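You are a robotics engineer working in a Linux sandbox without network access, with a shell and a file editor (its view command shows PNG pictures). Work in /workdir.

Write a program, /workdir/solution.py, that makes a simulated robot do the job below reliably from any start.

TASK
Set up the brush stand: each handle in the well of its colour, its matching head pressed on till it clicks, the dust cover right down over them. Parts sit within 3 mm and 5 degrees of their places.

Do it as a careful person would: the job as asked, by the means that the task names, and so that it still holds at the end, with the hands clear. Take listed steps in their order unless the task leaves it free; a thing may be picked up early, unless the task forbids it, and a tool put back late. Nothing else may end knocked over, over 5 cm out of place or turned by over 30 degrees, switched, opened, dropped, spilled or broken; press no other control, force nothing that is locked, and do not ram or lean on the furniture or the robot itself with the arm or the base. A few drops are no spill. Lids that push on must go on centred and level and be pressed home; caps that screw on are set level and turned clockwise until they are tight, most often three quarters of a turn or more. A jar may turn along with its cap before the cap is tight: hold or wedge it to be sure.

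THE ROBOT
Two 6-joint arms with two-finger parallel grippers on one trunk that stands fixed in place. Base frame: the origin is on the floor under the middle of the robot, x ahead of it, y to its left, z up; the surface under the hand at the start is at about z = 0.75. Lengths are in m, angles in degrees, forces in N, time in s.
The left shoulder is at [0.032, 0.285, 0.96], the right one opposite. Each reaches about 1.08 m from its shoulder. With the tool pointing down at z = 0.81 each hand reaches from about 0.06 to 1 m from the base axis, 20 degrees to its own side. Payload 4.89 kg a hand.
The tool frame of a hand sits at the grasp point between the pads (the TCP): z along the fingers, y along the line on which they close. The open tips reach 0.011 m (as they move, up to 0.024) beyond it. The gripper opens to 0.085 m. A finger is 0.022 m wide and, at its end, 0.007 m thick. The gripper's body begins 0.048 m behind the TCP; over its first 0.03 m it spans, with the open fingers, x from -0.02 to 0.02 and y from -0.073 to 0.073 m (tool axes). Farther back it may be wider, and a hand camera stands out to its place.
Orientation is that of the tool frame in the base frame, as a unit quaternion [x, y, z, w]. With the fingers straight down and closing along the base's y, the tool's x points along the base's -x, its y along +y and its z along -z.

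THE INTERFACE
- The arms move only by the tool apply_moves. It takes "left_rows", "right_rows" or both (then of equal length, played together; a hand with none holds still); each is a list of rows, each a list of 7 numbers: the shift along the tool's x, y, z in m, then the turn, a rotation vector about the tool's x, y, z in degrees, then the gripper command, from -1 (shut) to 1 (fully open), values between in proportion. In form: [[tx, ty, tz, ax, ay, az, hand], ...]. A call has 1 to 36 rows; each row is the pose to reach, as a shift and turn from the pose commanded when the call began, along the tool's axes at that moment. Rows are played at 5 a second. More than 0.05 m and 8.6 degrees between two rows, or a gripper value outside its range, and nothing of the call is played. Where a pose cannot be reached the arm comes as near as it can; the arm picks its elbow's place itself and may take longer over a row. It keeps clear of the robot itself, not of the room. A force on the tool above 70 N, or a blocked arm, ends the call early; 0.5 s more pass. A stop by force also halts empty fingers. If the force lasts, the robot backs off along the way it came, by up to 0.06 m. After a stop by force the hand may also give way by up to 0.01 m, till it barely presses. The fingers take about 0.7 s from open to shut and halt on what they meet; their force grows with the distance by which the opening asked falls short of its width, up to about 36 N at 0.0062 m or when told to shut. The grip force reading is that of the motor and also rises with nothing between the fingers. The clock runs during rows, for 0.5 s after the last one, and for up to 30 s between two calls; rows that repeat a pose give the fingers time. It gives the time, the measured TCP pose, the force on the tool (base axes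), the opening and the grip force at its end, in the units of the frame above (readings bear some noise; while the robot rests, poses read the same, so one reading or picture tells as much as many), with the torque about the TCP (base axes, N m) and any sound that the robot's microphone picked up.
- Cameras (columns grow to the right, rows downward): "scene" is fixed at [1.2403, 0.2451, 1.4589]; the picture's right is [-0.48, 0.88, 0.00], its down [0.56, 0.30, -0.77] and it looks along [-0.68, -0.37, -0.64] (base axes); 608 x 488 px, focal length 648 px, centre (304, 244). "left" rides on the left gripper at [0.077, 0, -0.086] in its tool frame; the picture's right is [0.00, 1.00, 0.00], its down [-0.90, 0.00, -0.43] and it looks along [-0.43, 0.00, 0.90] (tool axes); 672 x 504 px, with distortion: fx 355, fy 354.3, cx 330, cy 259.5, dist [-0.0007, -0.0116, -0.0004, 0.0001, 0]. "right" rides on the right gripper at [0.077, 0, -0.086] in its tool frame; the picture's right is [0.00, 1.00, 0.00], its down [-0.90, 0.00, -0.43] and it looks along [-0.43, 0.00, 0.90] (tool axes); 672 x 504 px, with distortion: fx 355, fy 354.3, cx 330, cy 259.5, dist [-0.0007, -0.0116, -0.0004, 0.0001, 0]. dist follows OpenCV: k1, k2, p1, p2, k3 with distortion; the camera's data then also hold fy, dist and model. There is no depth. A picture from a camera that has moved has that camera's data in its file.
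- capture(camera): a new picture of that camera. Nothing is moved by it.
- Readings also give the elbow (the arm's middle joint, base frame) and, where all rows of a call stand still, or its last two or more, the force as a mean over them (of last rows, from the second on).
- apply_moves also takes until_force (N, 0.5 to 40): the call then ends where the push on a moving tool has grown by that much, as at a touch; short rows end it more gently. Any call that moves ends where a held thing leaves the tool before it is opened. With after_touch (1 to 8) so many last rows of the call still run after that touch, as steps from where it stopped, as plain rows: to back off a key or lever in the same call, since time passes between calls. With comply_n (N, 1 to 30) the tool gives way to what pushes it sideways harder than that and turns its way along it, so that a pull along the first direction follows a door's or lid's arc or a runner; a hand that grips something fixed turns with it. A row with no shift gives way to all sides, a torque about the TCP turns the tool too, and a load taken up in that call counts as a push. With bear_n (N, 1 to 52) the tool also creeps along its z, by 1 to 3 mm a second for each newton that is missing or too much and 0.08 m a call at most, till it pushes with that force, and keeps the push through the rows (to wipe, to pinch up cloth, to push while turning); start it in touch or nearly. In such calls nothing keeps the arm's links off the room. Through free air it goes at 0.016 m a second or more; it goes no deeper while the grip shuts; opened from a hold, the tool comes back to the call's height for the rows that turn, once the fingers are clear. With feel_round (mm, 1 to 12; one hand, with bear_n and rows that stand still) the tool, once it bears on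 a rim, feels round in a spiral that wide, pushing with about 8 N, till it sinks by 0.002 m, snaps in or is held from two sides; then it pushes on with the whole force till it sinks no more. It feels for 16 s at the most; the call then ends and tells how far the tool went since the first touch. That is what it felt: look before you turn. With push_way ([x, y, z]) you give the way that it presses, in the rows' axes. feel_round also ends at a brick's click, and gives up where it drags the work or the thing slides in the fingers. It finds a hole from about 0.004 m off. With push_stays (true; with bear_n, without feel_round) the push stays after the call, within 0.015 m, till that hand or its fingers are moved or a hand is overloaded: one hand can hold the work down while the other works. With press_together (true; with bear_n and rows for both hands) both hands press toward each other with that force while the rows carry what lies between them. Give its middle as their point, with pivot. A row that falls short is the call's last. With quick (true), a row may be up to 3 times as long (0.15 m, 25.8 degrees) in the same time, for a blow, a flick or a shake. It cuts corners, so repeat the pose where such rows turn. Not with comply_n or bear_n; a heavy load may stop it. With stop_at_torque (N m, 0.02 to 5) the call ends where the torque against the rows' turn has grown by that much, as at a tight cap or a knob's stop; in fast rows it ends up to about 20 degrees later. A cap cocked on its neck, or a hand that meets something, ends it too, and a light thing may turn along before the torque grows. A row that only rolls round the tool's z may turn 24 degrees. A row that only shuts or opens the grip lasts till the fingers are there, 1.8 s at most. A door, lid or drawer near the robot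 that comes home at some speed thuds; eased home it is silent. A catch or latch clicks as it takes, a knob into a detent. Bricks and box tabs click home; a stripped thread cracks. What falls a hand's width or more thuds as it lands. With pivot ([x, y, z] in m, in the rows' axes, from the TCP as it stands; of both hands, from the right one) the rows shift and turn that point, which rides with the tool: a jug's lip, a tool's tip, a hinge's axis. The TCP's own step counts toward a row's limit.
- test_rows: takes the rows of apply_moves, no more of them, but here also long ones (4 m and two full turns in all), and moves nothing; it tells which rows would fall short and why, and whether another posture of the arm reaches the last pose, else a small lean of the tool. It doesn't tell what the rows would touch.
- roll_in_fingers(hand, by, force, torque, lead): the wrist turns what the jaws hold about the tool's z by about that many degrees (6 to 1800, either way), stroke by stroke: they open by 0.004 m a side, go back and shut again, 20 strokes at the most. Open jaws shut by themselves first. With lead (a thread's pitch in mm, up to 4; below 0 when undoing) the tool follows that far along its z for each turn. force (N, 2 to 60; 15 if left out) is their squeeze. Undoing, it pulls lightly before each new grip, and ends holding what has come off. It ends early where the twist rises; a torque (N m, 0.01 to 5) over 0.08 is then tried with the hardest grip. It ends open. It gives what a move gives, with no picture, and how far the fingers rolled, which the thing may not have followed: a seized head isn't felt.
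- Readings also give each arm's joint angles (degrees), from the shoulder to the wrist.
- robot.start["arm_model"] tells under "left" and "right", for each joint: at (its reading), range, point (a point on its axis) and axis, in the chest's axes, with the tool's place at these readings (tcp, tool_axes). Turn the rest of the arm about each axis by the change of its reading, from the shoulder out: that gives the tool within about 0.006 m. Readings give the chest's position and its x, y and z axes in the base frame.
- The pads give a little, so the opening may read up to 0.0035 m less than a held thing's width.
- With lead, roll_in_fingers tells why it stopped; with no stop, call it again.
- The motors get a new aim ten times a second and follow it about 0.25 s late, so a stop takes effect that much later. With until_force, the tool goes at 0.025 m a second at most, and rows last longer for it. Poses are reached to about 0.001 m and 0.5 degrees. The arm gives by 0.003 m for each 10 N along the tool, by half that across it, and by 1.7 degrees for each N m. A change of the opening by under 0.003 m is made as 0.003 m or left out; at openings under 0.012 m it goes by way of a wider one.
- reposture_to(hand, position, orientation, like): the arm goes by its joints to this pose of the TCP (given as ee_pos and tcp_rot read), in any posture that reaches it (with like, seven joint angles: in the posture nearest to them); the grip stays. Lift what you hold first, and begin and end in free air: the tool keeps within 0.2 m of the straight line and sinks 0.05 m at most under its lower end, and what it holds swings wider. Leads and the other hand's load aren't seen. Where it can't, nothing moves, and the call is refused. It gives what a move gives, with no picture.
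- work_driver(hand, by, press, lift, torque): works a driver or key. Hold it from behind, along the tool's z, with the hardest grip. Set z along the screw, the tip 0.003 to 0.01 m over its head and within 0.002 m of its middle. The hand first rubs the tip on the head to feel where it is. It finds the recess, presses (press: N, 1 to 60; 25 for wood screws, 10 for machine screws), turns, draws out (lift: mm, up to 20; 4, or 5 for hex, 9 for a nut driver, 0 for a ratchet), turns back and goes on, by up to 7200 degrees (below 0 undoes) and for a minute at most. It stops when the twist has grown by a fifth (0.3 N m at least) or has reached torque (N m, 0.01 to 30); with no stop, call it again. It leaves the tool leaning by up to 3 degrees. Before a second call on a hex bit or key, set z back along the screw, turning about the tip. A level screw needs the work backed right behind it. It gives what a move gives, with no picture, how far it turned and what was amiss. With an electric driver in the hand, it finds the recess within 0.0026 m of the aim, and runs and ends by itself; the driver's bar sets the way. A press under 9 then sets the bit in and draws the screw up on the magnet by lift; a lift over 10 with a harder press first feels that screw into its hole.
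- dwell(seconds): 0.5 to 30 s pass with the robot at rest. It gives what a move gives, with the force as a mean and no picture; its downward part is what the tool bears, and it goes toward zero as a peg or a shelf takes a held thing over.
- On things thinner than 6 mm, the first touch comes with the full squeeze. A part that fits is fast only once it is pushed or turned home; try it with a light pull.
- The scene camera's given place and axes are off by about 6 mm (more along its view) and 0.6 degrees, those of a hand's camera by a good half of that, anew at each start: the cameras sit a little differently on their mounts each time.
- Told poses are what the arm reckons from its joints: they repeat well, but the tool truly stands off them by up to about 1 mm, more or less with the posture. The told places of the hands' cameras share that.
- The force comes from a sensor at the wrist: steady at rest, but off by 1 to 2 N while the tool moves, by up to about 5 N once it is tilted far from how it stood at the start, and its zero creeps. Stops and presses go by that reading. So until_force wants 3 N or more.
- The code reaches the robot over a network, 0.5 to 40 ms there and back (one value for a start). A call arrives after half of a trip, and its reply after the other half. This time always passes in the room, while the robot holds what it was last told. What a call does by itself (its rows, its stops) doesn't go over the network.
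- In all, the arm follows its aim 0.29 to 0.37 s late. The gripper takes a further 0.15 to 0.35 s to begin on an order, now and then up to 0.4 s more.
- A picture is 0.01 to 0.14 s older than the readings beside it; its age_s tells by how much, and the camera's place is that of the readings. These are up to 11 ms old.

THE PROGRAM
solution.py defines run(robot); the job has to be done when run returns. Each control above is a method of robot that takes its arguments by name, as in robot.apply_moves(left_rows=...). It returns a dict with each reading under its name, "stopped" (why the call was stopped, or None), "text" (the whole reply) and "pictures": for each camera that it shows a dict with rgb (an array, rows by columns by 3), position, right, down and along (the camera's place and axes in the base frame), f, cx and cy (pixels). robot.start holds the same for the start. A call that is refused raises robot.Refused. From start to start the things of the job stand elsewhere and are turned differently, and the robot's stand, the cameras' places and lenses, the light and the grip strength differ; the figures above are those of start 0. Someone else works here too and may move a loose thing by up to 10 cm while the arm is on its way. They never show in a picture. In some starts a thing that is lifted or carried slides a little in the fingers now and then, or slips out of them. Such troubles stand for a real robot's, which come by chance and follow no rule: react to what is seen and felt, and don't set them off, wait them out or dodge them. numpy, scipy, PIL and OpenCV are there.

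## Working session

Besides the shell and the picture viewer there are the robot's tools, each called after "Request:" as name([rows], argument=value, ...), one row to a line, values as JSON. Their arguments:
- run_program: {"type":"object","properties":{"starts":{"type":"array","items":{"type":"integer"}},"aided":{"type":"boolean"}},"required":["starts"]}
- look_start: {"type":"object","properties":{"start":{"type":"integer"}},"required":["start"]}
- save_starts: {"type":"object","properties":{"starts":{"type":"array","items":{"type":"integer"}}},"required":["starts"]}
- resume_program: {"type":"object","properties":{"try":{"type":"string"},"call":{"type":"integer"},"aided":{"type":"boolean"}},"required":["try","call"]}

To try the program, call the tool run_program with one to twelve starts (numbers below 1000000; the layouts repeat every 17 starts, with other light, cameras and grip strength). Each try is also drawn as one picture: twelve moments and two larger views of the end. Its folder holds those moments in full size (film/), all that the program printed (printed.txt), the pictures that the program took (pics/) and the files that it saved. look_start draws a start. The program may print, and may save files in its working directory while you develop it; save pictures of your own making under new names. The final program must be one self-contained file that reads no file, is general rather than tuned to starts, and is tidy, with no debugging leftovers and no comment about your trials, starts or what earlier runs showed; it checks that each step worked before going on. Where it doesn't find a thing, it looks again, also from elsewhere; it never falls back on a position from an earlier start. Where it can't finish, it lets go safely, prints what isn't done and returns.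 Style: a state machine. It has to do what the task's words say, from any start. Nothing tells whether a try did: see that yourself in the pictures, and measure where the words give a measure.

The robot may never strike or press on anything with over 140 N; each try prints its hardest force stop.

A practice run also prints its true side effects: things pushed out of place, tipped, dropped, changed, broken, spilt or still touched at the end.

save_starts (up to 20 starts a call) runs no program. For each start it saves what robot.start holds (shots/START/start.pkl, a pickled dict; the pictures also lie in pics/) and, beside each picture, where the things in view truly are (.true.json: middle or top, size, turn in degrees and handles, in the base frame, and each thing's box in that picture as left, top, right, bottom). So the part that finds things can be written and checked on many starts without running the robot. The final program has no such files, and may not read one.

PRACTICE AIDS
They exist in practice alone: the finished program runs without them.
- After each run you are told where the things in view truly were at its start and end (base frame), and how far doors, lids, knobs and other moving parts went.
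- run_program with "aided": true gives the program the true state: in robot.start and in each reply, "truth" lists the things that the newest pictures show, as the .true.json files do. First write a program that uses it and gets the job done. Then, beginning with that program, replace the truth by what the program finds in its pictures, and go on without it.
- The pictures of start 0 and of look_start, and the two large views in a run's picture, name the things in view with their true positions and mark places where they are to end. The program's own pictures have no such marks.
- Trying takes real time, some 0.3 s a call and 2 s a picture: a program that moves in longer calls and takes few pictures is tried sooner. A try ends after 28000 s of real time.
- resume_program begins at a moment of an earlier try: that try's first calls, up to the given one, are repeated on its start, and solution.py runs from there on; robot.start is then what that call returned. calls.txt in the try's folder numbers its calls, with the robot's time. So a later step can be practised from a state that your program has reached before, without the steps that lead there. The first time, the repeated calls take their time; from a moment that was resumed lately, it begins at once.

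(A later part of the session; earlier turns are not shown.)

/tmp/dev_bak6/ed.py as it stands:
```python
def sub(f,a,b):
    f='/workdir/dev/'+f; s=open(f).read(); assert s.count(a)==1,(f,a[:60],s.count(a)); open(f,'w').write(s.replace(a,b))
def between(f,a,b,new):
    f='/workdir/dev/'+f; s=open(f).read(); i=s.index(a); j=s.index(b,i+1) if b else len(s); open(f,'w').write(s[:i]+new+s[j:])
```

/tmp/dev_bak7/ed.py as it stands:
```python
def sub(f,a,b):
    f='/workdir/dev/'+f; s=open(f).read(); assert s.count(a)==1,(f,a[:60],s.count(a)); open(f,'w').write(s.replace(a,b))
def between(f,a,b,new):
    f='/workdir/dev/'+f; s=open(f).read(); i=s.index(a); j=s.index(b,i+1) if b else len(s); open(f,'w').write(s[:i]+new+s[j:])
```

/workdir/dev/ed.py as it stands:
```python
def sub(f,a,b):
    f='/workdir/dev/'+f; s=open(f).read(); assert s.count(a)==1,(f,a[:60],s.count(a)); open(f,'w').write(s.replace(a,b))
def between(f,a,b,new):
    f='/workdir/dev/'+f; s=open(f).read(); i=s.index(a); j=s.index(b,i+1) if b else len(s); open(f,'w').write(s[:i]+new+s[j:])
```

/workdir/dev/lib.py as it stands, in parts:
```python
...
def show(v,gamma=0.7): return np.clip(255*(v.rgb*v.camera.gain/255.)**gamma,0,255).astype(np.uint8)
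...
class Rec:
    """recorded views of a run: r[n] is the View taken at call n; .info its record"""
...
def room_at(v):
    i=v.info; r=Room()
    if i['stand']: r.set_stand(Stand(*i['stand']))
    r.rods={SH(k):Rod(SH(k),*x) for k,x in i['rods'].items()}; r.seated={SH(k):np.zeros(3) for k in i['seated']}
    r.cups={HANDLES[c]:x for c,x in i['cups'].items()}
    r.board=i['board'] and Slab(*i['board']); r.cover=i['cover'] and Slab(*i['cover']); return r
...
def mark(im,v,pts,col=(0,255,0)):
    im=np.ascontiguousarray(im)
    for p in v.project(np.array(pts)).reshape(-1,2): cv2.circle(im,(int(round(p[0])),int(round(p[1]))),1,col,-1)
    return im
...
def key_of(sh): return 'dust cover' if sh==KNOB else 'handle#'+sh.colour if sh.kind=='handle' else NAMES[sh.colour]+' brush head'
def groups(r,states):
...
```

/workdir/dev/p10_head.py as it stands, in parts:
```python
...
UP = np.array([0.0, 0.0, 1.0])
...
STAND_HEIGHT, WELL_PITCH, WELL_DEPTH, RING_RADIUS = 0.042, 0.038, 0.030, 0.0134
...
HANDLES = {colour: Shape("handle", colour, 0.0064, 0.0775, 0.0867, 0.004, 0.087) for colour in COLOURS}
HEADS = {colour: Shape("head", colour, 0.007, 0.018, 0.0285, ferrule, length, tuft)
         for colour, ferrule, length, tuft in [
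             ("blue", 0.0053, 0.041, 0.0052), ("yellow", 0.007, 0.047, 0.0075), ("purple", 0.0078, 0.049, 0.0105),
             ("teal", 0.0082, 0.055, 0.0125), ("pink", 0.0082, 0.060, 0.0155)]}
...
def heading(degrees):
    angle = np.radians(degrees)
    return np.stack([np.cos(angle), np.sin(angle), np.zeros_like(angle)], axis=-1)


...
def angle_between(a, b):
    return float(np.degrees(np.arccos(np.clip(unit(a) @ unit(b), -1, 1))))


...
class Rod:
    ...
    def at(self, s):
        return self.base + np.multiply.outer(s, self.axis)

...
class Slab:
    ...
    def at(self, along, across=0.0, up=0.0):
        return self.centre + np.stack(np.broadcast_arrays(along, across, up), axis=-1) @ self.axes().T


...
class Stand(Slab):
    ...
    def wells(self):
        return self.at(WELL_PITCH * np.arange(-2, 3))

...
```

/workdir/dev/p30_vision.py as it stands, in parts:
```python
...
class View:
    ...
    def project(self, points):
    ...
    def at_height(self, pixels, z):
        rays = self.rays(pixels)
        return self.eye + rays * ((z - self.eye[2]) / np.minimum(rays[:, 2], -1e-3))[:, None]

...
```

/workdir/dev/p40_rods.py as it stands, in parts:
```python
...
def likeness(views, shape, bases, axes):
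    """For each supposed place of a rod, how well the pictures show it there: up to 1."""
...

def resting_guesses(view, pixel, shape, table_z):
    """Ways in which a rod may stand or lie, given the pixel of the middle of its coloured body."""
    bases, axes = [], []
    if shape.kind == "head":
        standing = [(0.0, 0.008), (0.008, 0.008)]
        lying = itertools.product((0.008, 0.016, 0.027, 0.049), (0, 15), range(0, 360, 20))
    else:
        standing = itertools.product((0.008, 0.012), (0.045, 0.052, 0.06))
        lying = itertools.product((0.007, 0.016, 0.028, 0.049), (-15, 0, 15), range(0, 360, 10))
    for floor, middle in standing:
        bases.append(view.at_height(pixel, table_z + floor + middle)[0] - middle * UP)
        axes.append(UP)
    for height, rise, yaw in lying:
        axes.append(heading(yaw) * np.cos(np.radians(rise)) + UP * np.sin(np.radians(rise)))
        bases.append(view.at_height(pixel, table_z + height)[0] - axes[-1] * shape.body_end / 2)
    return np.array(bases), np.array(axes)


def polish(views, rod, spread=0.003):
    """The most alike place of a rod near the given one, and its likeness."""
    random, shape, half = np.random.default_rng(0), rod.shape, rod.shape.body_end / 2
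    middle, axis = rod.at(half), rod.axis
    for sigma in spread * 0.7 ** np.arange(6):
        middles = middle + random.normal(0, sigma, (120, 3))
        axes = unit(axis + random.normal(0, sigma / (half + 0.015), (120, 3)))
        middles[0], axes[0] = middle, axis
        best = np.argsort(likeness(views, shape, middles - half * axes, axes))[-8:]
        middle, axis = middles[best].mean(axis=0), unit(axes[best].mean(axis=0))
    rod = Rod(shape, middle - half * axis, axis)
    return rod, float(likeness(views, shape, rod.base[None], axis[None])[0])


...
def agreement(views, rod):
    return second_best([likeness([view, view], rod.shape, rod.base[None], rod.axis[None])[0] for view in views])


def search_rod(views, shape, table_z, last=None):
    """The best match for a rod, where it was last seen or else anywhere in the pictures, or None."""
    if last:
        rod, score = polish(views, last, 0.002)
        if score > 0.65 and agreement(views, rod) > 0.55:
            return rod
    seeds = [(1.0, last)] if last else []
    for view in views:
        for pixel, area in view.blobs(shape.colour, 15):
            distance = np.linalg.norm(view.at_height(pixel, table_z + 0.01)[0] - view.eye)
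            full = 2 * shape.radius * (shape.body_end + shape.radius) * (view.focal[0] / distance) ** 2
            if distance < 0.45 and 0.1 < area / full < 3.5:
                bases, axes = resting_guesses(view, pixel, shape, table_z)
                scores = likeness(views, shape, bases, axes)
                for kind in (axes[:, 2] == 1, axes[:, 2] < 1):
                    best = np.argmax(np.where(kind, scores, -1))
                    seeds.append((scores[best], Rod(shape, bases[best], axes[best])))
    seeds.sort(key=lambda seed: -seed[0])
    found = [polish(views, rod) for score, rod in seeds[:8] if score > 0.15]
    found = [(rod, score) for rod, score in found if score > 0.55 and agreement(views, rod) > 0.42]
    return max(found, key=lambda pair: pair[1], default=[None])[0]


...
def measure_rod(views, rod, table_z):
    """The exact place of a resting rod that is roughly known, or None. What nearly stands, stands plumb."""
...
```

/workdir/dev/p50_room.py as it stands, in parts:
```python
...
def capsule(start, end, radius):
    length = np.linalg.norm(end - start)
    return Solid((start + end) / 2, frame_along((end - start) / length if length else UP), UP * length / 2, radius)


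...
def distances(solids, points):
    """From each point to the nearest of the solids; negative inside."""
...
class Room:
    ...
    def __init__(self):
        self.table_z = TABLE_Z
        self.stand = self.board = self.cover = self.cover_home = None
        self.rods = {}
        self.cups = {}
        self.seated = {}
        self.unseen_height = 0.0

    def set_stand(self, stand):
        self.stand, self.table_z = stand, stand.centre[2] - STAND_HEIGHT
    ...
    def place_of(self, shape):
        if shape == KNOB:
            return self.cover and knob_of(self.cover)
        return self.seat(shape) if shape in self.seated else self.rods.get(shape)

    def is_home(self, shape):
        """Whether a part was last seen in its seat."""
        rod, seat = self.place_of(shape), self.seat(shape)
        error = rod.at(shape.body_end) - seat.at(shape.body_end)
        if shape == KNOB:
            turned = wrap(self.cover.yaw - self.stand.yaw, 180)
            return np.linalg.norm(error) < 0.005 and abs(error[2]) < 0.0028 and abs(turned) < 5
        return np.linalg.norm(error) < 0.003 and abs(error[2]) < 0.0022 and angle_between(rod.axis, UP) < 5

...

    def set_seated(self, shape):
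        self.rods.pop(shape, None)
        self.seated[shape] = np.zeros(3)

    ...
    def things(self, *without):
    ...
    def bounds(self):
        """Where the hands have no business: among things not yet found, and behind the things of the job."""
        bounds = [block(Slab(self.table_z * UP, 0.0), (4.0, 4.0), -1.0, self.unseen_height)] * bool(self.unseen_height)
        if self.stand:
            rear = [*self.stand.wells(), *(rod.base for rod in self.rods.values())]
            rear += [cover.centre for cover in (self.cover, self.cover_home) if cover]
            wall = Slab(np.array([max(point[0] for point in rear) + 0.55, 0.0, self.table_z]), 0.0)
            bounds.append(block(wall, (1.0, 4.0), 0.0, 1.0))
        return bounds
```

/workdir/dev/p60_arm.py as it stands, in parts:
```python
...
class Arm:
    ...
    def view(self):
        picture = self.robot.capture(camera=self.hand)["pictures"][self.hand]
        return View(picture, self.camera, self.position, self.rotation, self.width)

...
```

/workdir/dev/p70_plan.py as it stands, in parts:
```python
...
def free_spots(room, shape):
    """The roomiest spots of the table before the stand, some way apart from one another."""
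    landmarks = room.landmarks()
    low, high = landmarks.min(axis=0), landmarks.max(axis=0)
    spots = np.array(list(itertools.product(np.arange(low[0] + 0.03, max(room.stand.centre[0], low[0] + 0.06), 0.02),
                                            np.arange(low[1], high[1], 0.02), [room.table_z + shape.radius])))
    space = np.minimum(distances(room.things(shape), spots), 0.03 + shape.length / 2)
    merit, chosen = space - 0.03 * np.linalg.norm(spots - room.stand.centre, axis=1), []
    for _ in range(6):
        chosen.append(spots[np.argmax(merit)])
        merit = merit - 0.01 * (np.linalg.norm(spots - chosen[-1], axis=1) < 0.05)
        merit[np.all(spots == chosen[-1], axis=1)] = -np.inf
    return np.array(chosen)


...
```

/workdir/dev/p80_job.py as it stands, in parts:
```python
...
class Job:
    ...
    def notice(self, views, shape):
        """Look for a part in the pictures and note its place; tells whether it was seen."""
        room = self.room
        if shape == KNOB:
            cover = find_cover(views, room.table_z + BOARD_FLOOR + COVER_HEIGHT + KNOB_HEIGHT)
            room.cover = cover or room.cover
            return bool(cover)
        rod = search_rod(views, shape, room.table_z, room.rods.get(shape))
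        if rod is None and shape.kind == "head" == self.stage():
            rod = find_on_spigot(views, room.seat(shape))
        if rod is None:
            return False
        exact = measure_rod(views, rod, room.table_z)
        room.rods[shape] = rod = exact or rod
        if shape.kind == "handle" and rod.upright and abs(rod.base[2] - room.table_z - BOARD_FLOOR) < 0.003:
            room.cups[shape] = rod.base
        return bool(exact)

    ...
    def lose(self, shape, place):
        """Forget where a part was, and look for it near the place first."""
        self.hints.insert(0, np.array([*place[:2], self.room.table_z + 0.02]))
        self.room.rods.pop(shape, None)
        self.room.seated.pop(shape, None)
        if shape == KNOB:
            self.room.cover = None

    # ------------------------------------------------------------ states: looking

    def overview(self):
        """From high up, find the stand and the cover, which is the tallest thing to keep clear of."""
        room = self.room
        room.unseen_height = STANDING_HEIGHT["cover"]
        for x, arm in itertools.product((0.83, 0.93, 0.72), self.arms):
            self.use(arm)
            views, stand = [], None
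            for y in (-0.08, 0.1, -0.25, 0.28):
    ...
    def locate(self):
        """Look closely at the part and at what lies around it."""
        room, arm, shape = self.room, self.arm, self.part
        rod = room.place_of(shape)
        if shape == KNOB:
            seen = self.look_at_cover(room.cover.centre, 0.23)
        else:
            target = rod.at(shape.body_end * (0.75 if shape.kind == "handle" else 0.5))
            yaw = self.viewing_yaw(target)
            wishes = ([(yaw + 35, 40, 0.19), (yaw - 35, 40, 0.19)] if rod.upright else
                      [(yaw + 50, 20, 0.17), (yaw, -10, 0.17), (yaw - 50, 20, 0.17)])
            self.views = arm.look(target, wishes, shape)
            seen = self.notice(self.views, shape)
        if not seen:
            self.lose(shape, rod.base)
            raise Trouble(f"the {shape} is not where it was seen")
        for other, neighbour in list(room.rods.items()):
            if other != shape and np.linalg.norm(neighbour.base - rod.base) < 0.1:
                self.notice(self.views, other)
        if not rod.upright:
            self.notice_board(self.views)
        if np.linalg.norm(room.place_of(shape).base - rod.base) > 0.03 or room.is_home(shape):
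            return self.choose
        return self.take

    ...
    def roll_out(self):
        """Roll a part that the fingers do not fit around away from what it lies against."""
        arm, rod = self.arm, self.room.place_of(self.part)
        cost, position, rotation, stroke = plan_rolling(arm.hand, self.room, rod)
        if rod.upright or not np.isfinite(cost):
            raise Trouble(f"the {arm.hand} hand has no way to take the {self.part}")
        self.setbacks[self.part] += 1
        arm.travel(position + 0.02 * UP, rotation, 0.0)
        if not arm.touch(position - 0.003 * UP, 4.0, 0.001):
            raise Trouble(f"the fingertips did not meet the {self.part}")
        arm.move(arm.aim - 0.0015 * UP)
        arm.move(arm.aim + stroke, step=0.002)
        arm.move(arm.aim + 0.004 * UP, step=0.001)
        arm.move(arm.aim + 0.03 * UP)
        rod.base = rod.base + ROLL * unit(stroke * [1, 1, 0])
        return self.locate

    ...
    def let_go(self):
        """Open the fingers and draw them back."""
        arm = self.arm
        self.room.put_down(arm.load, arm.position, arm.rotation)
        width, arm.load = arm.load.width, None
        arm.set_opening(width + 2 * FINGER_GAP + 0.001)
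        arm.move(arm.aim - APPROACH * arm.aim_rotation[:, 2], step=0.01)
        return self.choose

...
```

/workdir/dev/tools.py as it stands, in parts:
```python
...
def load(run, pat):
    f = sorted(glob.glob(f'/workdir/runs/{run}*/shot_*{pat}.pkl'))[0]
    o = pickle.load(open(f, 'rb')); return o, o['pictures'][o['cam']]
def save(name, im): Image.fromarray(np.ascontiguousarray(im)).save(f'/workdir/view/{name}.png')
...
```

```bash
cd /workdir; head -40 all_truth.txt | cut -c1-200
```

```text
--- 0
[0.5289, 0.1856, 1.0527] [0.635, -0.3171, 1.0551] [1.2403 0.2451 1.4589] [-0.6775 -0.3691 -0.6362] 647.7
blending brush head  (0.708, -0.265, 0.781) [0.015, 0.015, 0.047] 102.0 0 [0.758, 0.805] slr
blusher brush head   (0.743, -0.43, 0.785) [0.025, 0.025, 0.055] 102.0 0 [0.758, 0.813] slr
brush handle         (0.715, 0.224, 0.801) [0.013, 0.013, 0.087] 98.0 0 [0.758, 0.845] slr
brush handle         (0.721, 0.183, 0.801) [0.013, 0.013, 0.087] 98.0 0 [0.758, 0.845] slr
brush handle         (0.727, 0.141, 0.801) [0.013, 0.013, 0.087] 98.0 0 [0.758, 0.845] slr
brush handle         (0.733, 0.1, 0.801) [0.013, 0.013, 0.087] 98.0 0 [0.758, 0.845] slr
brush handle         (0.739, 0.058, 0.801) [0.013, 0.013, 0.087] 98.0 0 [0.758, 0.845] slr
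brush head board     (0.726, -0.348, 0.758) [0.22, 0.06, 0.016] -78.0 0 [0.75, 0.766] slr
brush pot            (0.965, -0.275, 0.798) [0.08, 0.078, 0.095] -90.0 0 [0.75, 0.845] slr
brush stand          (0.846, -0.128, 0.771) [0.214, 0.07, 0.042] -91.0 0 [0.75, 0.792] slr
contour brush head   (0.726, -0.348, 0.782) [0.021, 0.021, 0.049] 102.0 0 [0.758, 0.807] slr
dust cover           (0.816, 0.154, 0.843) [0.204, 0.06, 0.17] 98.0 0 [0.758, 0.928] slr
handle board         (0.777, 0.148, 0.765) [0.235, 0.17, 0.03] -82.0 0 [0.75, 0.78] slr
powder brush head    (0.717, -0.306, 0.788) [0.031, 0.031, 0.06] 102.0 0 [0.758, 0.818] slr
shader brush head    (0.734, -0.389, 0.778) [0.014, 0.014, 0.041] 102.0 0 [0.758, 0.799] slr
--- 1
[0.6228, 0.2666, 1.0895] [0.6622, -0.2826, 1.0455] [0.9463 0.6575 1.3489] [-0.2847 -0.7603 -0.5838] 579.3
blending brush head  (0.709, -0.191, 0.757) [0.015, 0.015, 0.047] -11.0 89 [0.749, 0.766] slr
blusher brush head   (0.793, -0.349, 0.785) [0.025, 0.025, 0.055] 90.0 0 [0.758, 0.813] slr
brush handle         (0.775, 0.139, 0.801) [0.013, 0.013, 0.087] 89.0 0 [0.758, 0.845] slr
brush handle         (0.776, 0.181, 0.801) [0.013, 0.013, 0.087] 89.0 0 [0.758, 0.845] slr
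brush handle         (0.777, 0.223, 0.801) [0.013, 0.013, 0.087] 89.0 0 [0.758, 0.845] slr
brush handle         (0.778, 0.265, 0.801) [0.013, 0.013, 0.087] 89.0 0 [0.758, 0.845] slr
brush handle         (0.779, 0.307, 0.801) [0.013, 0.013, 0.087] 89.0 0 [0.758, 0.845] slr
brush head board     (0.793, -0.265, 0.758) [0.22, 0.06, 0.016] -90.0 0 [0.75, 0.766] slr
brush pot            (1.015, -0.175, 0.798) [0.08, 0.078, 0.095] -90.0 0 [0.75, 0.845] slr
brush stand          (0.895, -0.106, 0.771) [0.214, 0.07, 0.042] 98.0 0 [0.75, 0.792] slr
contour brush head   (0.793, -0.265, 0.782) [0.021, 0.021, 0.049] 90.0 0 [0.758, 0.807] slr
dust cover           (0.867, 0.221, 0.843) [0.204, 0.06, 0.17] 89.0 0 [0.758, 0.928] slr
handle board         (0.827, 0.222, 0.765) [0.235, 0.17, 0.03] -91.0 0 [0.75, 0.78] slr
powder brush head    (0.793, -0.223, 0.788) [0.031, 0.031, 0.06] 90.0 0 [0.758, 0.818] slr
shader brush head    (0.753, -0.289, 0.757) [0.014, 0.014, 0.041] -165.0 95 [0.746, 0.768] slr
--- 2
[0.5273, 0.1909, 1.0549] [0.5529, -0.2658, 1.0146] [0.9099 0.5887 1.4006] [-0.281  -0.7322 -0.6204] 567.9
blending brush head  (0.807, -0.245, 0.757) [0.015, 0.015, 0.047] 93.0 89 [0.747, 0.768] slr
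blusher brush head   (0.795, -0.503, 0.766) [0.025, 0.025, 0.055] -124.0 69 [0.742, 0.791] slr
brush handle         (0.744, 0.076, 0.801) [0.013, 0.013, 0.087] 88.0 0 [0.758, 0.845] slr
brush handle         (0.745, 0.118, 0.801) [0.013, 0.013, 0.087] 88.0 0 [0.758, 0.845] slr
```

```bash
cd /workdir; python3 - <<'E'
import re
L=open('all_truth.txt').read().split('--- ')[1:]
for b in L:
    d={}
    for l in b.splitlines():
        m=re.match(r'(.+?)\s+\(([-\d.]+), ([-\d.]+), ([-\d.]+)\) \[([\d.]+), ([\d.]+), ([\d.]+)\] ([-\d.]+)',l)
        if m: d[m[1]]=[float(x) for x in m.groups()[1:]]
    s=d['brush stand']; c=d['dust cover']
    oth={k:(round(v[0]-max(v[3],v[4])/2,3),v[1],v[5]) for k,v in d.items() if not any(w in k for w in ('head','handle','stand','cover'))}
    import math
    rear=s[0]+abs(math.cos(math.radians(s[6])))*.076
    print(b.split()[0],'stand',s[0],s[1],'rearwell',round(rear,3),'cover',c[0],'wall',round(max(rear,c[0])+.05,3),oth)
E
```

```text
0 stand 0.846 -0.128 rearwell 0.847 cover 0.816 wall 0.897 {'brush pot': (0.925, -0.275, 0.095)}
1 stand 0.895 -0.106 rearwell 0.906 cover 0.867 wall 0.956 {'brush pot': (0.975, -0.175, 0.095)}
2 stand 0.898 -0.156 rearwell 0.903 cover 0.837 wall 0.953 {}
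3 stand 0.892 -0.142 rearwell 0.903 cover 0.833 wall 0.953 {'eyebrow pencil cap': (0.85, -0.573, 0.025)}
4 stand 0.752 0.07 rearwell 0.757 cover 0.721 wall 0.807 {'brush pot': (0.825, -0.075, 0.095)}
5 stand 0.801 -0.123 rearwell 0.809 cover 0.812 wall 0.862 {}
6 stand 0.89 0.022 rearwell 0.893 cover 0.88 wall 0.943 {}
7 stand 0.827 -0.209 rearwell 0.828 cover 0.794 wall 0.878 {}
8 stand 0.76 -0.023 rearwell 0.767 cover 0.754 wall 0.817 {}
9 stand 0.867 -0.075 rearwell 0.872 cover 0.865 wall 0.922 {'brush pot': (0.975, -0.225, 0.095), 'eyebrow pencil cap': (0.85, -0.623, 0.025)}
10 stand 0.732 -0.059 rearwell 0.788 cover 0.765 wall 0.838 {}
11 stand 0.865 -0.017 rearwell 0.887 cover 0.832 wall 0.937 {}
12 stand 0.89 -0.021 rearwell 0.891 cover 0.936 wall 0.986 {'eyebrow pencil cap': (0.9, -0.573, 0.025)}
13 stand 0.783 -0.062 rearwell 0.787 cover 0.785 wall 0.837 {'spray bottle': (0.884, 0.555, 0.27)}
14 stand 0.832 -0.09 rearwell 0.901 cover 0.875 wall 0.951 {}
15 stand 0.881 -0.14 rearwell 0.882 cover 0.862 wall 0.932 {'brush pot': (0.975, -0.275, 0.095)}
16 stand 0.901 -0.211 rearwell 0.904 cover 0.878 wall 0.954 {}
```

```bash
cd /workdir/dev; grep -n -B12 -A10 "lay_down" ../runs/020_start1030/log.txt | cut -c1-200 | head -70; cat t_mc.py; cat t_mch.py
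```

```text
49-    saw teal handle err [-0.2 -0.5  0.7] tilt 0/0
50-    [119] TRUE in hand: tool [ 0.4 -0.3  0.6] world [ 0.2 -0.3 -0.7] tilt 0 (thought 0)
51-[120] t=226 carry teal handle r
52-    NOTE stand memory shifted by [-78.   26.5   0. ] 4
53-[122] t=230 refind_stand teal handle r
54-    stand change [ 79.1 -27.5   0. ] -3.73 err [ 1.2 -0.  -1.1] -0.6
55-[126] t=236 carry teal handle r
56-    NOTE stand memory shifted by [-52.2 -15.9   0. ] 4
57-[128] t=239 put_in teal handle r
58-    [130] touch 12.0: free off seat [ 0.3 -0.4 -8.5] F [ 0.4 -0.1 -1.1] w 12.9
59-    [130] !! Trouble: the teal handle finds no seat
60-[130] t=247 recover teal handle r
61:[131] t=249 lay_down teal handle r
62-    [134] touch 4.0: stop off seat [-77.2 -43.2   3.6] F [0.2 0.5 1.3] w 12.9
63-    [136]  ['heard: thud']
64-    [136] TRUE MOVED handle#teal: by [ -37. -159. -758.] to [0.538, -0.296, 0.007] yaw 0.0->166.0 tilt 90->90 tcp [0.574, -0.163, 0.775]
65-[137] t=266 inspect teal handle r
66-[143] t=276 refind_stand teal handle r
67-    stand change [52.3 15.7  0. ] -4.20 err [ 1.3 -0.3 -1.1] -0.5
68-[147] t=281 inspect teal handle r
69-[153] t=288 locate teal handle r
70-    NOT seen teal handle err [ 36.2 158.5 757.6] tilt 90/90 az -90
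71-    [159] !! Trouble: the teal handle is not where it was seen
from t_plan import *
from multiprocessing import Pool
def one(k):
    rng=np.random.default_rng(k); n=k%17; room=room_of(n)
    for c in COLOURS:
        room.seated[HANDLES[c]]=np.zeros(3); room.rods.pop(HANDLES[c])
    sh=HEADS[COLOURS[rng.integers(5)]]
    for c in COLOURS:
        if HEADS[c]==sh or rng.random()<.7 or not room.rods[HEADS[c]].upright: room.rods.pop(HEADS[c])
    things=room.things(sh); where=['board','on','stand'][k%3]
    rise=np.arcsin((sh.tuft_radius-sh.radius)/(sh.length-sh.tuft_radius))
    for _ in range(3000):
        slab=room.stand if where=='stand' else room.board
        c=slab.at(rng.uniform(-.15,.15),rng.uniform(-.07,.07)); yaw=rng.uniform(0,360) if rng.random()<.5 else slab.yaw+180*rng.integers(2)+rng.normal(0,10)
        ax=heading(yaw)*np.cos(rise)+UP*np.sin(rise); base=c-ax*.02; base[2]=.75+sh.radius+(.008 if where=='on' else 0)
        rod=Rod(sh,base,ax); s=np.linspace(.004,sh.length-sh.tuft_radius,9); rr=np.linspace(sh.radius,sh.tuft_radius,9)
        if where=='on':
            q=(rod.at(s)-room.board.centre); 
            if np.abs(q@heading(room.board.yaw)).max()>.1 or np.abs(q@heading(room.board.yaw+90)).max()>.022: continue
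            d=(distances(things,rod.at(s)+.0008*UP)-rr).min()
            if d>-.0003: break
        else:
            d=(distances(things,rod.at(s))-rr).min()
            if -.0003<d<.002: break
    else: return None
    room.rods[sh]=rod
    gs=[plan_grasp(h,room,rod,()) for h in MIRROR]; gs=[g for g in gs if g]
    g=min(gs,key=lambda g:g.cost) if gs else None
    diag=[]
    if not g:
        G=shifting_grasps(rod)
        for name,sol in [('all',room.solids(sh)+room.bounds()),('nobound',room.solids(sh)),('table',room.solids(sh)[:2])]:
            cnt=0
            for h in MIRROR:
                for w,gap in {(x.width,x.gap) for x in G}:
                    A=[x for x in G if (x.width,x.gap)==(w,gap)]
                    cnt+=np.isfinite(visit_costs(h,sol,w,gap,np.array([x.position for x in A]),np.array([x.rotation for x in A]),.025)).sum()
            diag.append(int(cnt))
        diag.append(rod.base[:2].round(2).tolist())
    q=rod.at(.02)-slab.centre; f=np.sign(heading(slab.yaw+90)[0])
    return where,(('roll' if min(plan_rolling(h,room,rod)[0] for h in MIRROR)<np.inf else 'none') if not g else 'final' if g.final else 'ends' if g.width>.03 else 'shift'),n,sh.colour,round(q@heading(slab.yaw)*1000),round(f*q@heading(slab.yaw+90)*1000),round(wrap(yaw-slab.yaw)),*diag
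if __name__=='__main__':
    out=[o for o in Pool(2).map(one,range(int(sys.argv[1]))) if o]
    print(sorted(Counter(o[:2] for o in out).items()))
    for o in out:
        if o[1]=='none': print(o)
"""Monte Carlo: can a dropped handle be taken?"""
from t_plan import *
from multiprocessing import Pool
def scene(k):
    rng=np.random.default_rng(k); n=k%17; room=room_of(n)
    order=sorted(COLOURS,key=lambda c:np.linalg.norm(room.rods[HANDLES[c]].base-room.stand.centre)); j=rng.integers(5)
    for c in order[:j]: room.seated[HANDLES[c]]=np.zeros(3); room.rods.pop(HANDLES[c])
    sh=HANDLES[order[j]]; a=room.rods.pop(sh).base; b=room.stand.well(sh.colour)-[.03,0,0]
    things=room.things(sh); hb=room.handle_board(); front=room.landmarks()[:,0].min()-.03; s=np.linspace(.005,.082,12)
    for _ in range(3000):
        c=a+(b-a)*rng.uniform(0.1,1)+rng.normal(0,.03,3); yaw=rng.uniform(0,360); ax=heading(yaw)
        q=(c-hb.centre)@hb.axes(); on=abs(q[0])<.1175 and abs(q[1])<.085
        c[2]=.75+.0064+.008*on
        def gap(c,ax): return (distances(things,c+np.outer(s-.0435,ax)+.0008*UP)-.0064).min()
        if gap(c,ax)<0 or c[0]<front: continue
        way=np.cross(UP,ax)
        for step in range(int(rng.exponential(.04)/.001)):
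            if gap(c+.001*way,ax)<0:
                for _ in range(rng.integers(0,30)):   # swing round along what it met
                    opts=[(turn(UP,d)@ax) for d in (-2,2)]; ax2=max(opts,key=lambda x:gap(c+.001*way,x))
                    if gap(c+.001*way,ax2)<0: break
                    ax=ax2; c=c+.001*way
                break
            c=c+.001*way
        q=(c+np.outer([-.04,.04],ax)-hb.centre)@hb.axes()
        if c[0]<front or (on and (np.abs(q[:,0]).max()>.112 or np.abs(q[:,1]).max()>.08)): continue
        room.rods[sh]=Rod(sh,c-.0435*ax,ax); return room,sh,on
def one(k):
    room,sh,on=scene(k); rod=room.rods[sh]; steps=[]; t0=time.time()
    for _ in range(4):
        gs=[g for h in MIRROR if (g:=plan_grasp(h,room,rod,()))]
        if gs: steps.append('final' if min(gs,key=lambda g:g.cost).final else 'shift'); break
        best=min((plan_rolling(h,room,rod) for h in MIRROR),key=lambda x:x[0])
        if not np.isfinite(best[0]): steps.append('none'); break
        steps.append('roll'); rod.base=rod.base+ROLL*unit(best[3]*[1,1,0])
    return k,'on' if on else 'table','>'.join(steps),time.time()-t0
if __name__=='__main__':
    out=Pool(2).map(one,eval(sys.argv[1]))
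    print(sorted(Counter(o[1:3] for o in out).items()),'cpu max',max(o[3] for o in out))
    bad=[o[0] for o in out if not o[2].endswith(('final','shift'))]; print(len(bad),bad)
    ims=[]
    for k in bad[:24]:
        room,sh,on=scene(k); rod=room.rods[sh]; c=rod.at(.0435); g=np.stack(np.meshgrid(np.linspace(.15,-.15,200),np.linspace(.15,-.15,200),indexing='ij'),-1)
        im=np.zeros((200,200,3),np.uint8)
        for z,v in [(.755,60),(.77,110),(.8,170),(.88,240)]:
            im[distances(room.things(sh),np.concatenate([g+c[:2],np.full((200,200,1),z)],-1))<0]=v
        im[distances(rod_solids(rod,0),np.concatenate([g+c[:2],np.full((200,200,1),c[2])],-1))<0]=(255,60,60)
        im[0]=im[:,0]=(0,0,255); ims.append(label(im,f'{k} {c[0]:.2f} {c[1]:.2f}'))
    if ims: save('a',grid(ims,6))
```

```bash
cd /workdir/dev; cp -r /workdir/dev /tmp/dev_bak8; python3 - <<'E'
from ed import *
# phantom check
sub('p40_rods.py','''def search_rod(views, shape, table_z, last=None):
    """The best match for a rod, where it was last seen or else anywhere in the pictures, or None."""
    if last:
        rod, score = polish(views, last, 0.002)
        if score > 0.65 and agreement(views, rod) > 0.55:
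            return rod''','''def search_rod(views, shape, room):
    """The best match for a rod, where it was last seen or else anywhere in the pictures, or None."""
    last, table_z = room.rods.get(shape), room.table_z
    if last:
        rod, score = polish(views, last, 0.002)
        if score > 0.65 and agreement(views, rod) > 0.55 and room.could_hold(rod):
            return rod''')
sub('p40_rods.py','''                bases, axes = resting_guesses(view, pixel, shape, table_z)
''','''                bases, axes = resting_guesses(view, pixel, shape, room)
''')
sub('p40_rods.py','''    found = [(rod, score) for rod, score in found if score > 0.55 and agreement(views, rod) > 0.42]
''','''    found = [(rod, score) for rod, score in found
             if score > 0.55 and agreement(views, rod) > 0.42 and room.could_hold(rod)]
''')
between('p40_rods.py','def resting_guesses','def polish','''def resting_guesses(view, pixel, shape, room):
    """Ways in which a rod may stand or lie, given the pixel of the middle of its coloured body."""
    bases, axes, table_z, high = [], [], room.table_z, STAND_HEIGHT + shape.radius
    heights = [shape.radius + 0.001, 0.016, 0.027] + [high] * room.over_stand(view.at_height(pixel, table_z + high)[0])
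    if shape.kind == "head":
        standing = [(0.0, 0.008), (0.008, 0.008)]
        lying = itertools.product(heights, (0, 15), range(0, 360, 20))
    else:
        standing = itertools.product((0.008, 0.012), (0.045, 0.052, 0.06))
        lying = itertools.product(heights, (-15, 0, 15), range(0, 360, 10))
    for floor, middle in standing:
        bases.append(view.at_height(pixel, table_z + floor + middle)[0] - middle * UP)
        axes.append(UP)
    for height, rise, yaw in lying:
        axes.append(heading(yaw) * np.cos(np.radians(rise)) + UP * np.sin(np.radians(rise)))
        bases.append(view.at_height(pixel, table_z + height)[0] - axes[-1] * shape.body_end / 2)
    return np.array(bases), np.array(axes)


''')
sub('p80_job.py','search_rod(views, shape, room.table_z, room.rods.get(shape))','search_rod(views, shape, room)')
sub('p50_room.py','''    def set_seated(self, shape):''','''    def over_stand(self, point):
        return bool(np.linalg.norm((self.stand.wells() - point)[:, :2], axis=1).min() < 0.045)

    def could_hold(self, rod):
        """Whether a part can really be there: not in mid air, nor inside the other part of its colour."""
        shape, middle = rod.shape, rod.at(rod.shape.body_end / 2)
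        twin = self.place_of((HANDLES if shape.kind == "head" else HEADS)[shape.colour])
        if twin and distances([capsule(*twin.at([0.0, twin.shape.body_end]), 0.0)], middle) < 0.005:
            return False
        return rod.at([0.0, shape.length])[:, 2].min() < self.table_z + 0.032 or self.over_stand(middle)

    def set_seated(self, shape):''')
# leeway + doubt neighbours
sub('p50_room.py','''        self.unseen_height = 0.0

''','''        self.unseen_height = self.leeway = 0.0

''')
sub('p50_room.py','max(point[0] for point in rear) + 0.55, 0.0','max(point[0] for point in rear) + self.leeway + 0.55, 0.0')
sub('p80_job.py','''        for other, neighbour in list(room.rods.items()):
            if other != shape and np.linalg.norm(neighbour.base - rod.base) < 0.1:
                self.notice(self.views, other)
''','''        for neighbour in room.neighbours(rod):
            self.notice(self.views, neighbour.shape)
''')
sub('p50_room.py','''    def is_home(self, shape):''','''    def neighbours(self, rod):
        return [other for other in self.rods.values()
                if other.shape != rod.shape and np.linalg.norm(other.base - rod.base) < 0.1]

    def is_home(self, shape):''')
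sub('p80_job.py','''        if rod.upright or not np.isfinite(cost):
            raise Trouble''','''        if rod.upright or not np.isfinite(cost):
            self.doubt_obstacles(rod)
            raise Trouble''')
sub('p80_job.py','''    # ------------------------------------------------------------ states: looking
''','''    def doubt_obstacles(self, rod):
        """Allow the hand more room behind a part, and forget those of its neighbours that the pictures do not show."""
        self.room.leeway = 0.04
        for neighbour in self.room.neighbours(rod):
            if agreement(self.views, neighbour) < 0.3:
                self.lose(neighbour.shape, neighbour.base)

    # ------------------------------------------------------------ states: looking
''')
sub('p80_job.py','''        width, arm.load = arm.load.width, None
''','''        width, arm.load, self.room.leeway = arm.load.width, None, 0.0
''')
sub('p70_plan.py','''    space = np.minimum(distances(room.things(shape), spots), 0.03 + shape.length / 2)
''','''    space = np.minimum(distances(room.things(shape), spots), spots[:, 0] - low[0]).clip(max=0.03 + shape.length / 2)
''')
E
grep -n "search_rod\|resting_guesses" t_*.py | head; cat t_false.py | head -40
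```

```text
t_false.py:9:            rod=search_rod(V,sh,room.table_z); t=T.get(key_of(sh))
t_handles.py:7:        t0=time.time(); rod=search_rod(W,HANDLES[c],.75)
t_rods.py:15:        rod=search_rod(W,HEADS[c],.75)
from lib import *
rows=[]
for run in sys.argv[1:]:
    r=Rec(run)
    for g in groups(r,('survey',))[:5]:
        V=[r[n] for n in g]; T=V[-1].info['truth']; room=room_at(V[-1])
        for sh in [*HANDLES.values(),*HEADS.values()]:
            if sh in room.seated: continue
            rod=search_rod(V,sh,room.table_z); t=T.get(key_of(sh))
            if rod is None: continue
            per=[likeness([v,v],sh,rod.base[None],rod.axis[None])[0] for v in V]; sc=likeness(V,sh,rod.base[None],rod.axis[None])[0]
            f=fit_rod(V,rod,0.036*(sh.kind=='handle' and rod.upright)); m=f[0] if f else rod
            e=np.linalg.norm(m.at(sh.length/2)-t['centre'])*1000 if t else -1
            rows.append((e,run,g[0],str(sh),sc,np.array(per),f and f[1]*1000,min(np.linalg.norm(v.eye-rod.base) for v in V)))
ok=[x for x in rows if 0<=x[0]<4]
print(len(ok),'good: score',np.percentile([x[4] for x in ok],[0,10,50]),'2nd view',np.percentile([np.sort(x[5])[-2] for x in ok],[0,10,50]),'sd',np.percentile([x[6] or 99 for x in ok],[50,90,100]))
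for x in rows:
    if not 0<=x[0]<4: print(f'{x[0]:.0f}',*x[1:4],f'{x[4]:.2f}',x[5],x[6] and round(x[6],1),f'{x[7]:.2f}')
```

```bash
cd /workdir/dev; cat > t_false.py <<'E'
from lib import *
from multiprocessing import Pool
def one(run):
    rows=[]; r=Rec(run)
    for g in groups(r,('survey',))[:6]:
        V=[r[n] for n in g]; T=V[-1].info['truth']; room=room_at(V[-1])
        if len(V)<3: continue
        for sh in [*HANDLES.values(),*HEADS.values()]:
            if sh in room.seated: continue
            known=room.rods.pop(sh,None)
            rod=search_rod(V,sh,room); t=T.get(key_of(sh))
            if rod is None:
                if known: room.rods[sh]=known
                continue
            m=measure_rod(V,rod,room.table_z) or rod; room.rods[sh]=m
            e=np.linalg.norm(m.at(sh.length/2)-t['centre'])*1000 if t else -1
            rows.append((e,run,g[0],str(sh),m.base.round(3).tolist(),round(angle_between(m.axis,UP))))
    return rows
if __name__=='__main__':
    runs=[d.split('/')[-1] for p in sys.argv[1:] for d in sorted(glob.glob(f'/workdir/runs/{p}*')) if glob.glob(d+'/rec.pkl')]
    rows=sum(Pool(2).map(one,runs),[])
    print(len(runs),'runs',sum(0<=x[0]<5 for x in rows),'good')
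    for x in rows:
        if not 0<=x[0]<5: print(f'{x[0]:.0f}',*x[1:])
E
time python3 t_false.py 016 017 018 020 2>&1 | tail -30
```

```text
32 runs 444 good
18 016_start307 39 yellow head [0.709, -0.186, 0.76] 94
422 017_start307 32 yellow head [0.788, 0.237, 0.797] 136
8 018_start1014 274 yellow head [0.81, -0.177, 0.761] 95
7 018_start1014 274 teal head [0.83, -0.197, 0.774] 106
13 018_start1015 58 purple handle [0.943, 0.138, 0.76] 93
14 018_start1015 58 pink handle [0.858, 0.251, 0.763] 19
18 018_start1021 86 yellow head [0.708, -0.186, 0.759] 93
real	1m55.194s
user	3m29.881s
sys	0m0.654s
```

```bash
cd /workdir/dev; cat > t_ph.py <<'E'
from lib import *
r=Rec('017_start307')
g=[g for g in groups(r,('survey',)) if g[0]==32][0]; V=[r[n] for n in g]; room=room_at(V[-1])
for sh in HANDLES.values():
    rod=search_rod(V,sh,room)
    if rod: room.rods[sh]=measure_rod(V,rod,.75) or rod
print({str(s):x.base.round(3).tolist() for s,x in room.rods.items()})
sh=HEADS['yellow']; rod=search_rod(V,sh,room); print(rod.base,rod.axis,[likeness([v,v],sh,rod.base[None],rod.axis[None])[0] for v in V])
m=measure_rod(V,rod,.75); print(m)
tw=room.rods[HANDLES['yellow']]; print(distances([capsule(*tw.at([0.0, tw.shape.body_end]), 0.0)], rod.at(.009)))
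ims=[]
for v in V:
    im=mark(show(v),v,rod.at(np.linspace(0,sh.length,12))); p=v.project(rod.base).astype(int); x,y=np.clip(p[0]-80,0,512),np.clip(p[1]-80,0,344)
    ims.append(cv2.resize(im[y:y+160,x:x+160],None,fx=2,fy=2))
save('a',np.hstack(ims))
E
python3 t_ph.py
```

```text
{'blue handle': [0.777, 0.266, 0.758], 'yellow handle': [0.776, 0.224, 0.758], 'teal handle': [0.778, 0.308, 0.759], 'pink handle': [0.775, 0.182, 0.759]}
[0.79 0.24 0.78] [-0.52 -0.85 -0.09] [np.float64(0.5618693817552838), np.float64(0.8300784862439203), np.float64(0.0063015400946547125)]
Rod(shape=Shape(kind='head', colour='yellow', radius=0.007, body_end=0.018, gold_end=0.0285, gold_radius=0.007, length=0.047, tuft_radius=0.0075), base=array([0.79, 0.24, 0.8 ]), axis=array([-0.47, -0.51, -0.72]))
0.013608311
```

View /workdir/view/a.png

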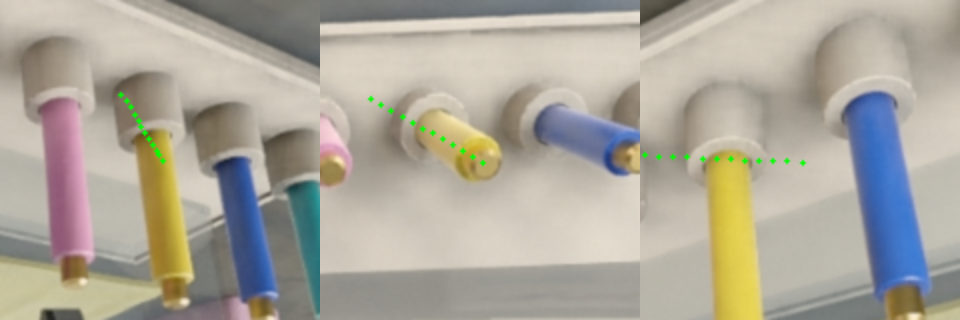

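```bash
cd /workdir/dev; python3 - <<'E'
from ed import *
between('p50_room.py','    def could_hold','    def set_seated','''    def could_hold(self, rod):
        """Whether a part can really be there: not in mid air, nor, as a head, partly inside its own handle."""
        points = rod.at(np.linspace(0.0, rod.shape.gold_end, 8))
        handle = self.place_of(HANDLES[rod.shape.colour]) if rod.shape.kind == "head" else None
        if handle and distances([capsule(*handle.at([0.0, handle.shape.body_end - 0.014]), 0.009)], points).min() < 0:
            return False
        return points[:, 2].min() < self.table_z + 0.032 or self.over_stand(rod.base)

''')
E
time python3 t_false.py 013 014 016 017 018 020 2>&1 | tail -30
```

```text
38 runs 515 good
18 016_start307 39 yellow head [0.709, -0.186, 0.76] 94
8 018_start1014 274 yellow head [0.81, -0.177, 0.761] 95
7 018_start1014 274 teal head [0.83, -0.197, 0.774] 106
13 018_start1015 58 purple handle [0.943, 0.138, 0.76] 93
14 018_start1015 58 pink handle [0.858, 0.251, 0.763] 19
18 018_start1021 86 yellow head [0.708, -0.186, 0.759] 93
real	2m4.508s
user	4m1.831s
sys	0m0.870s
```

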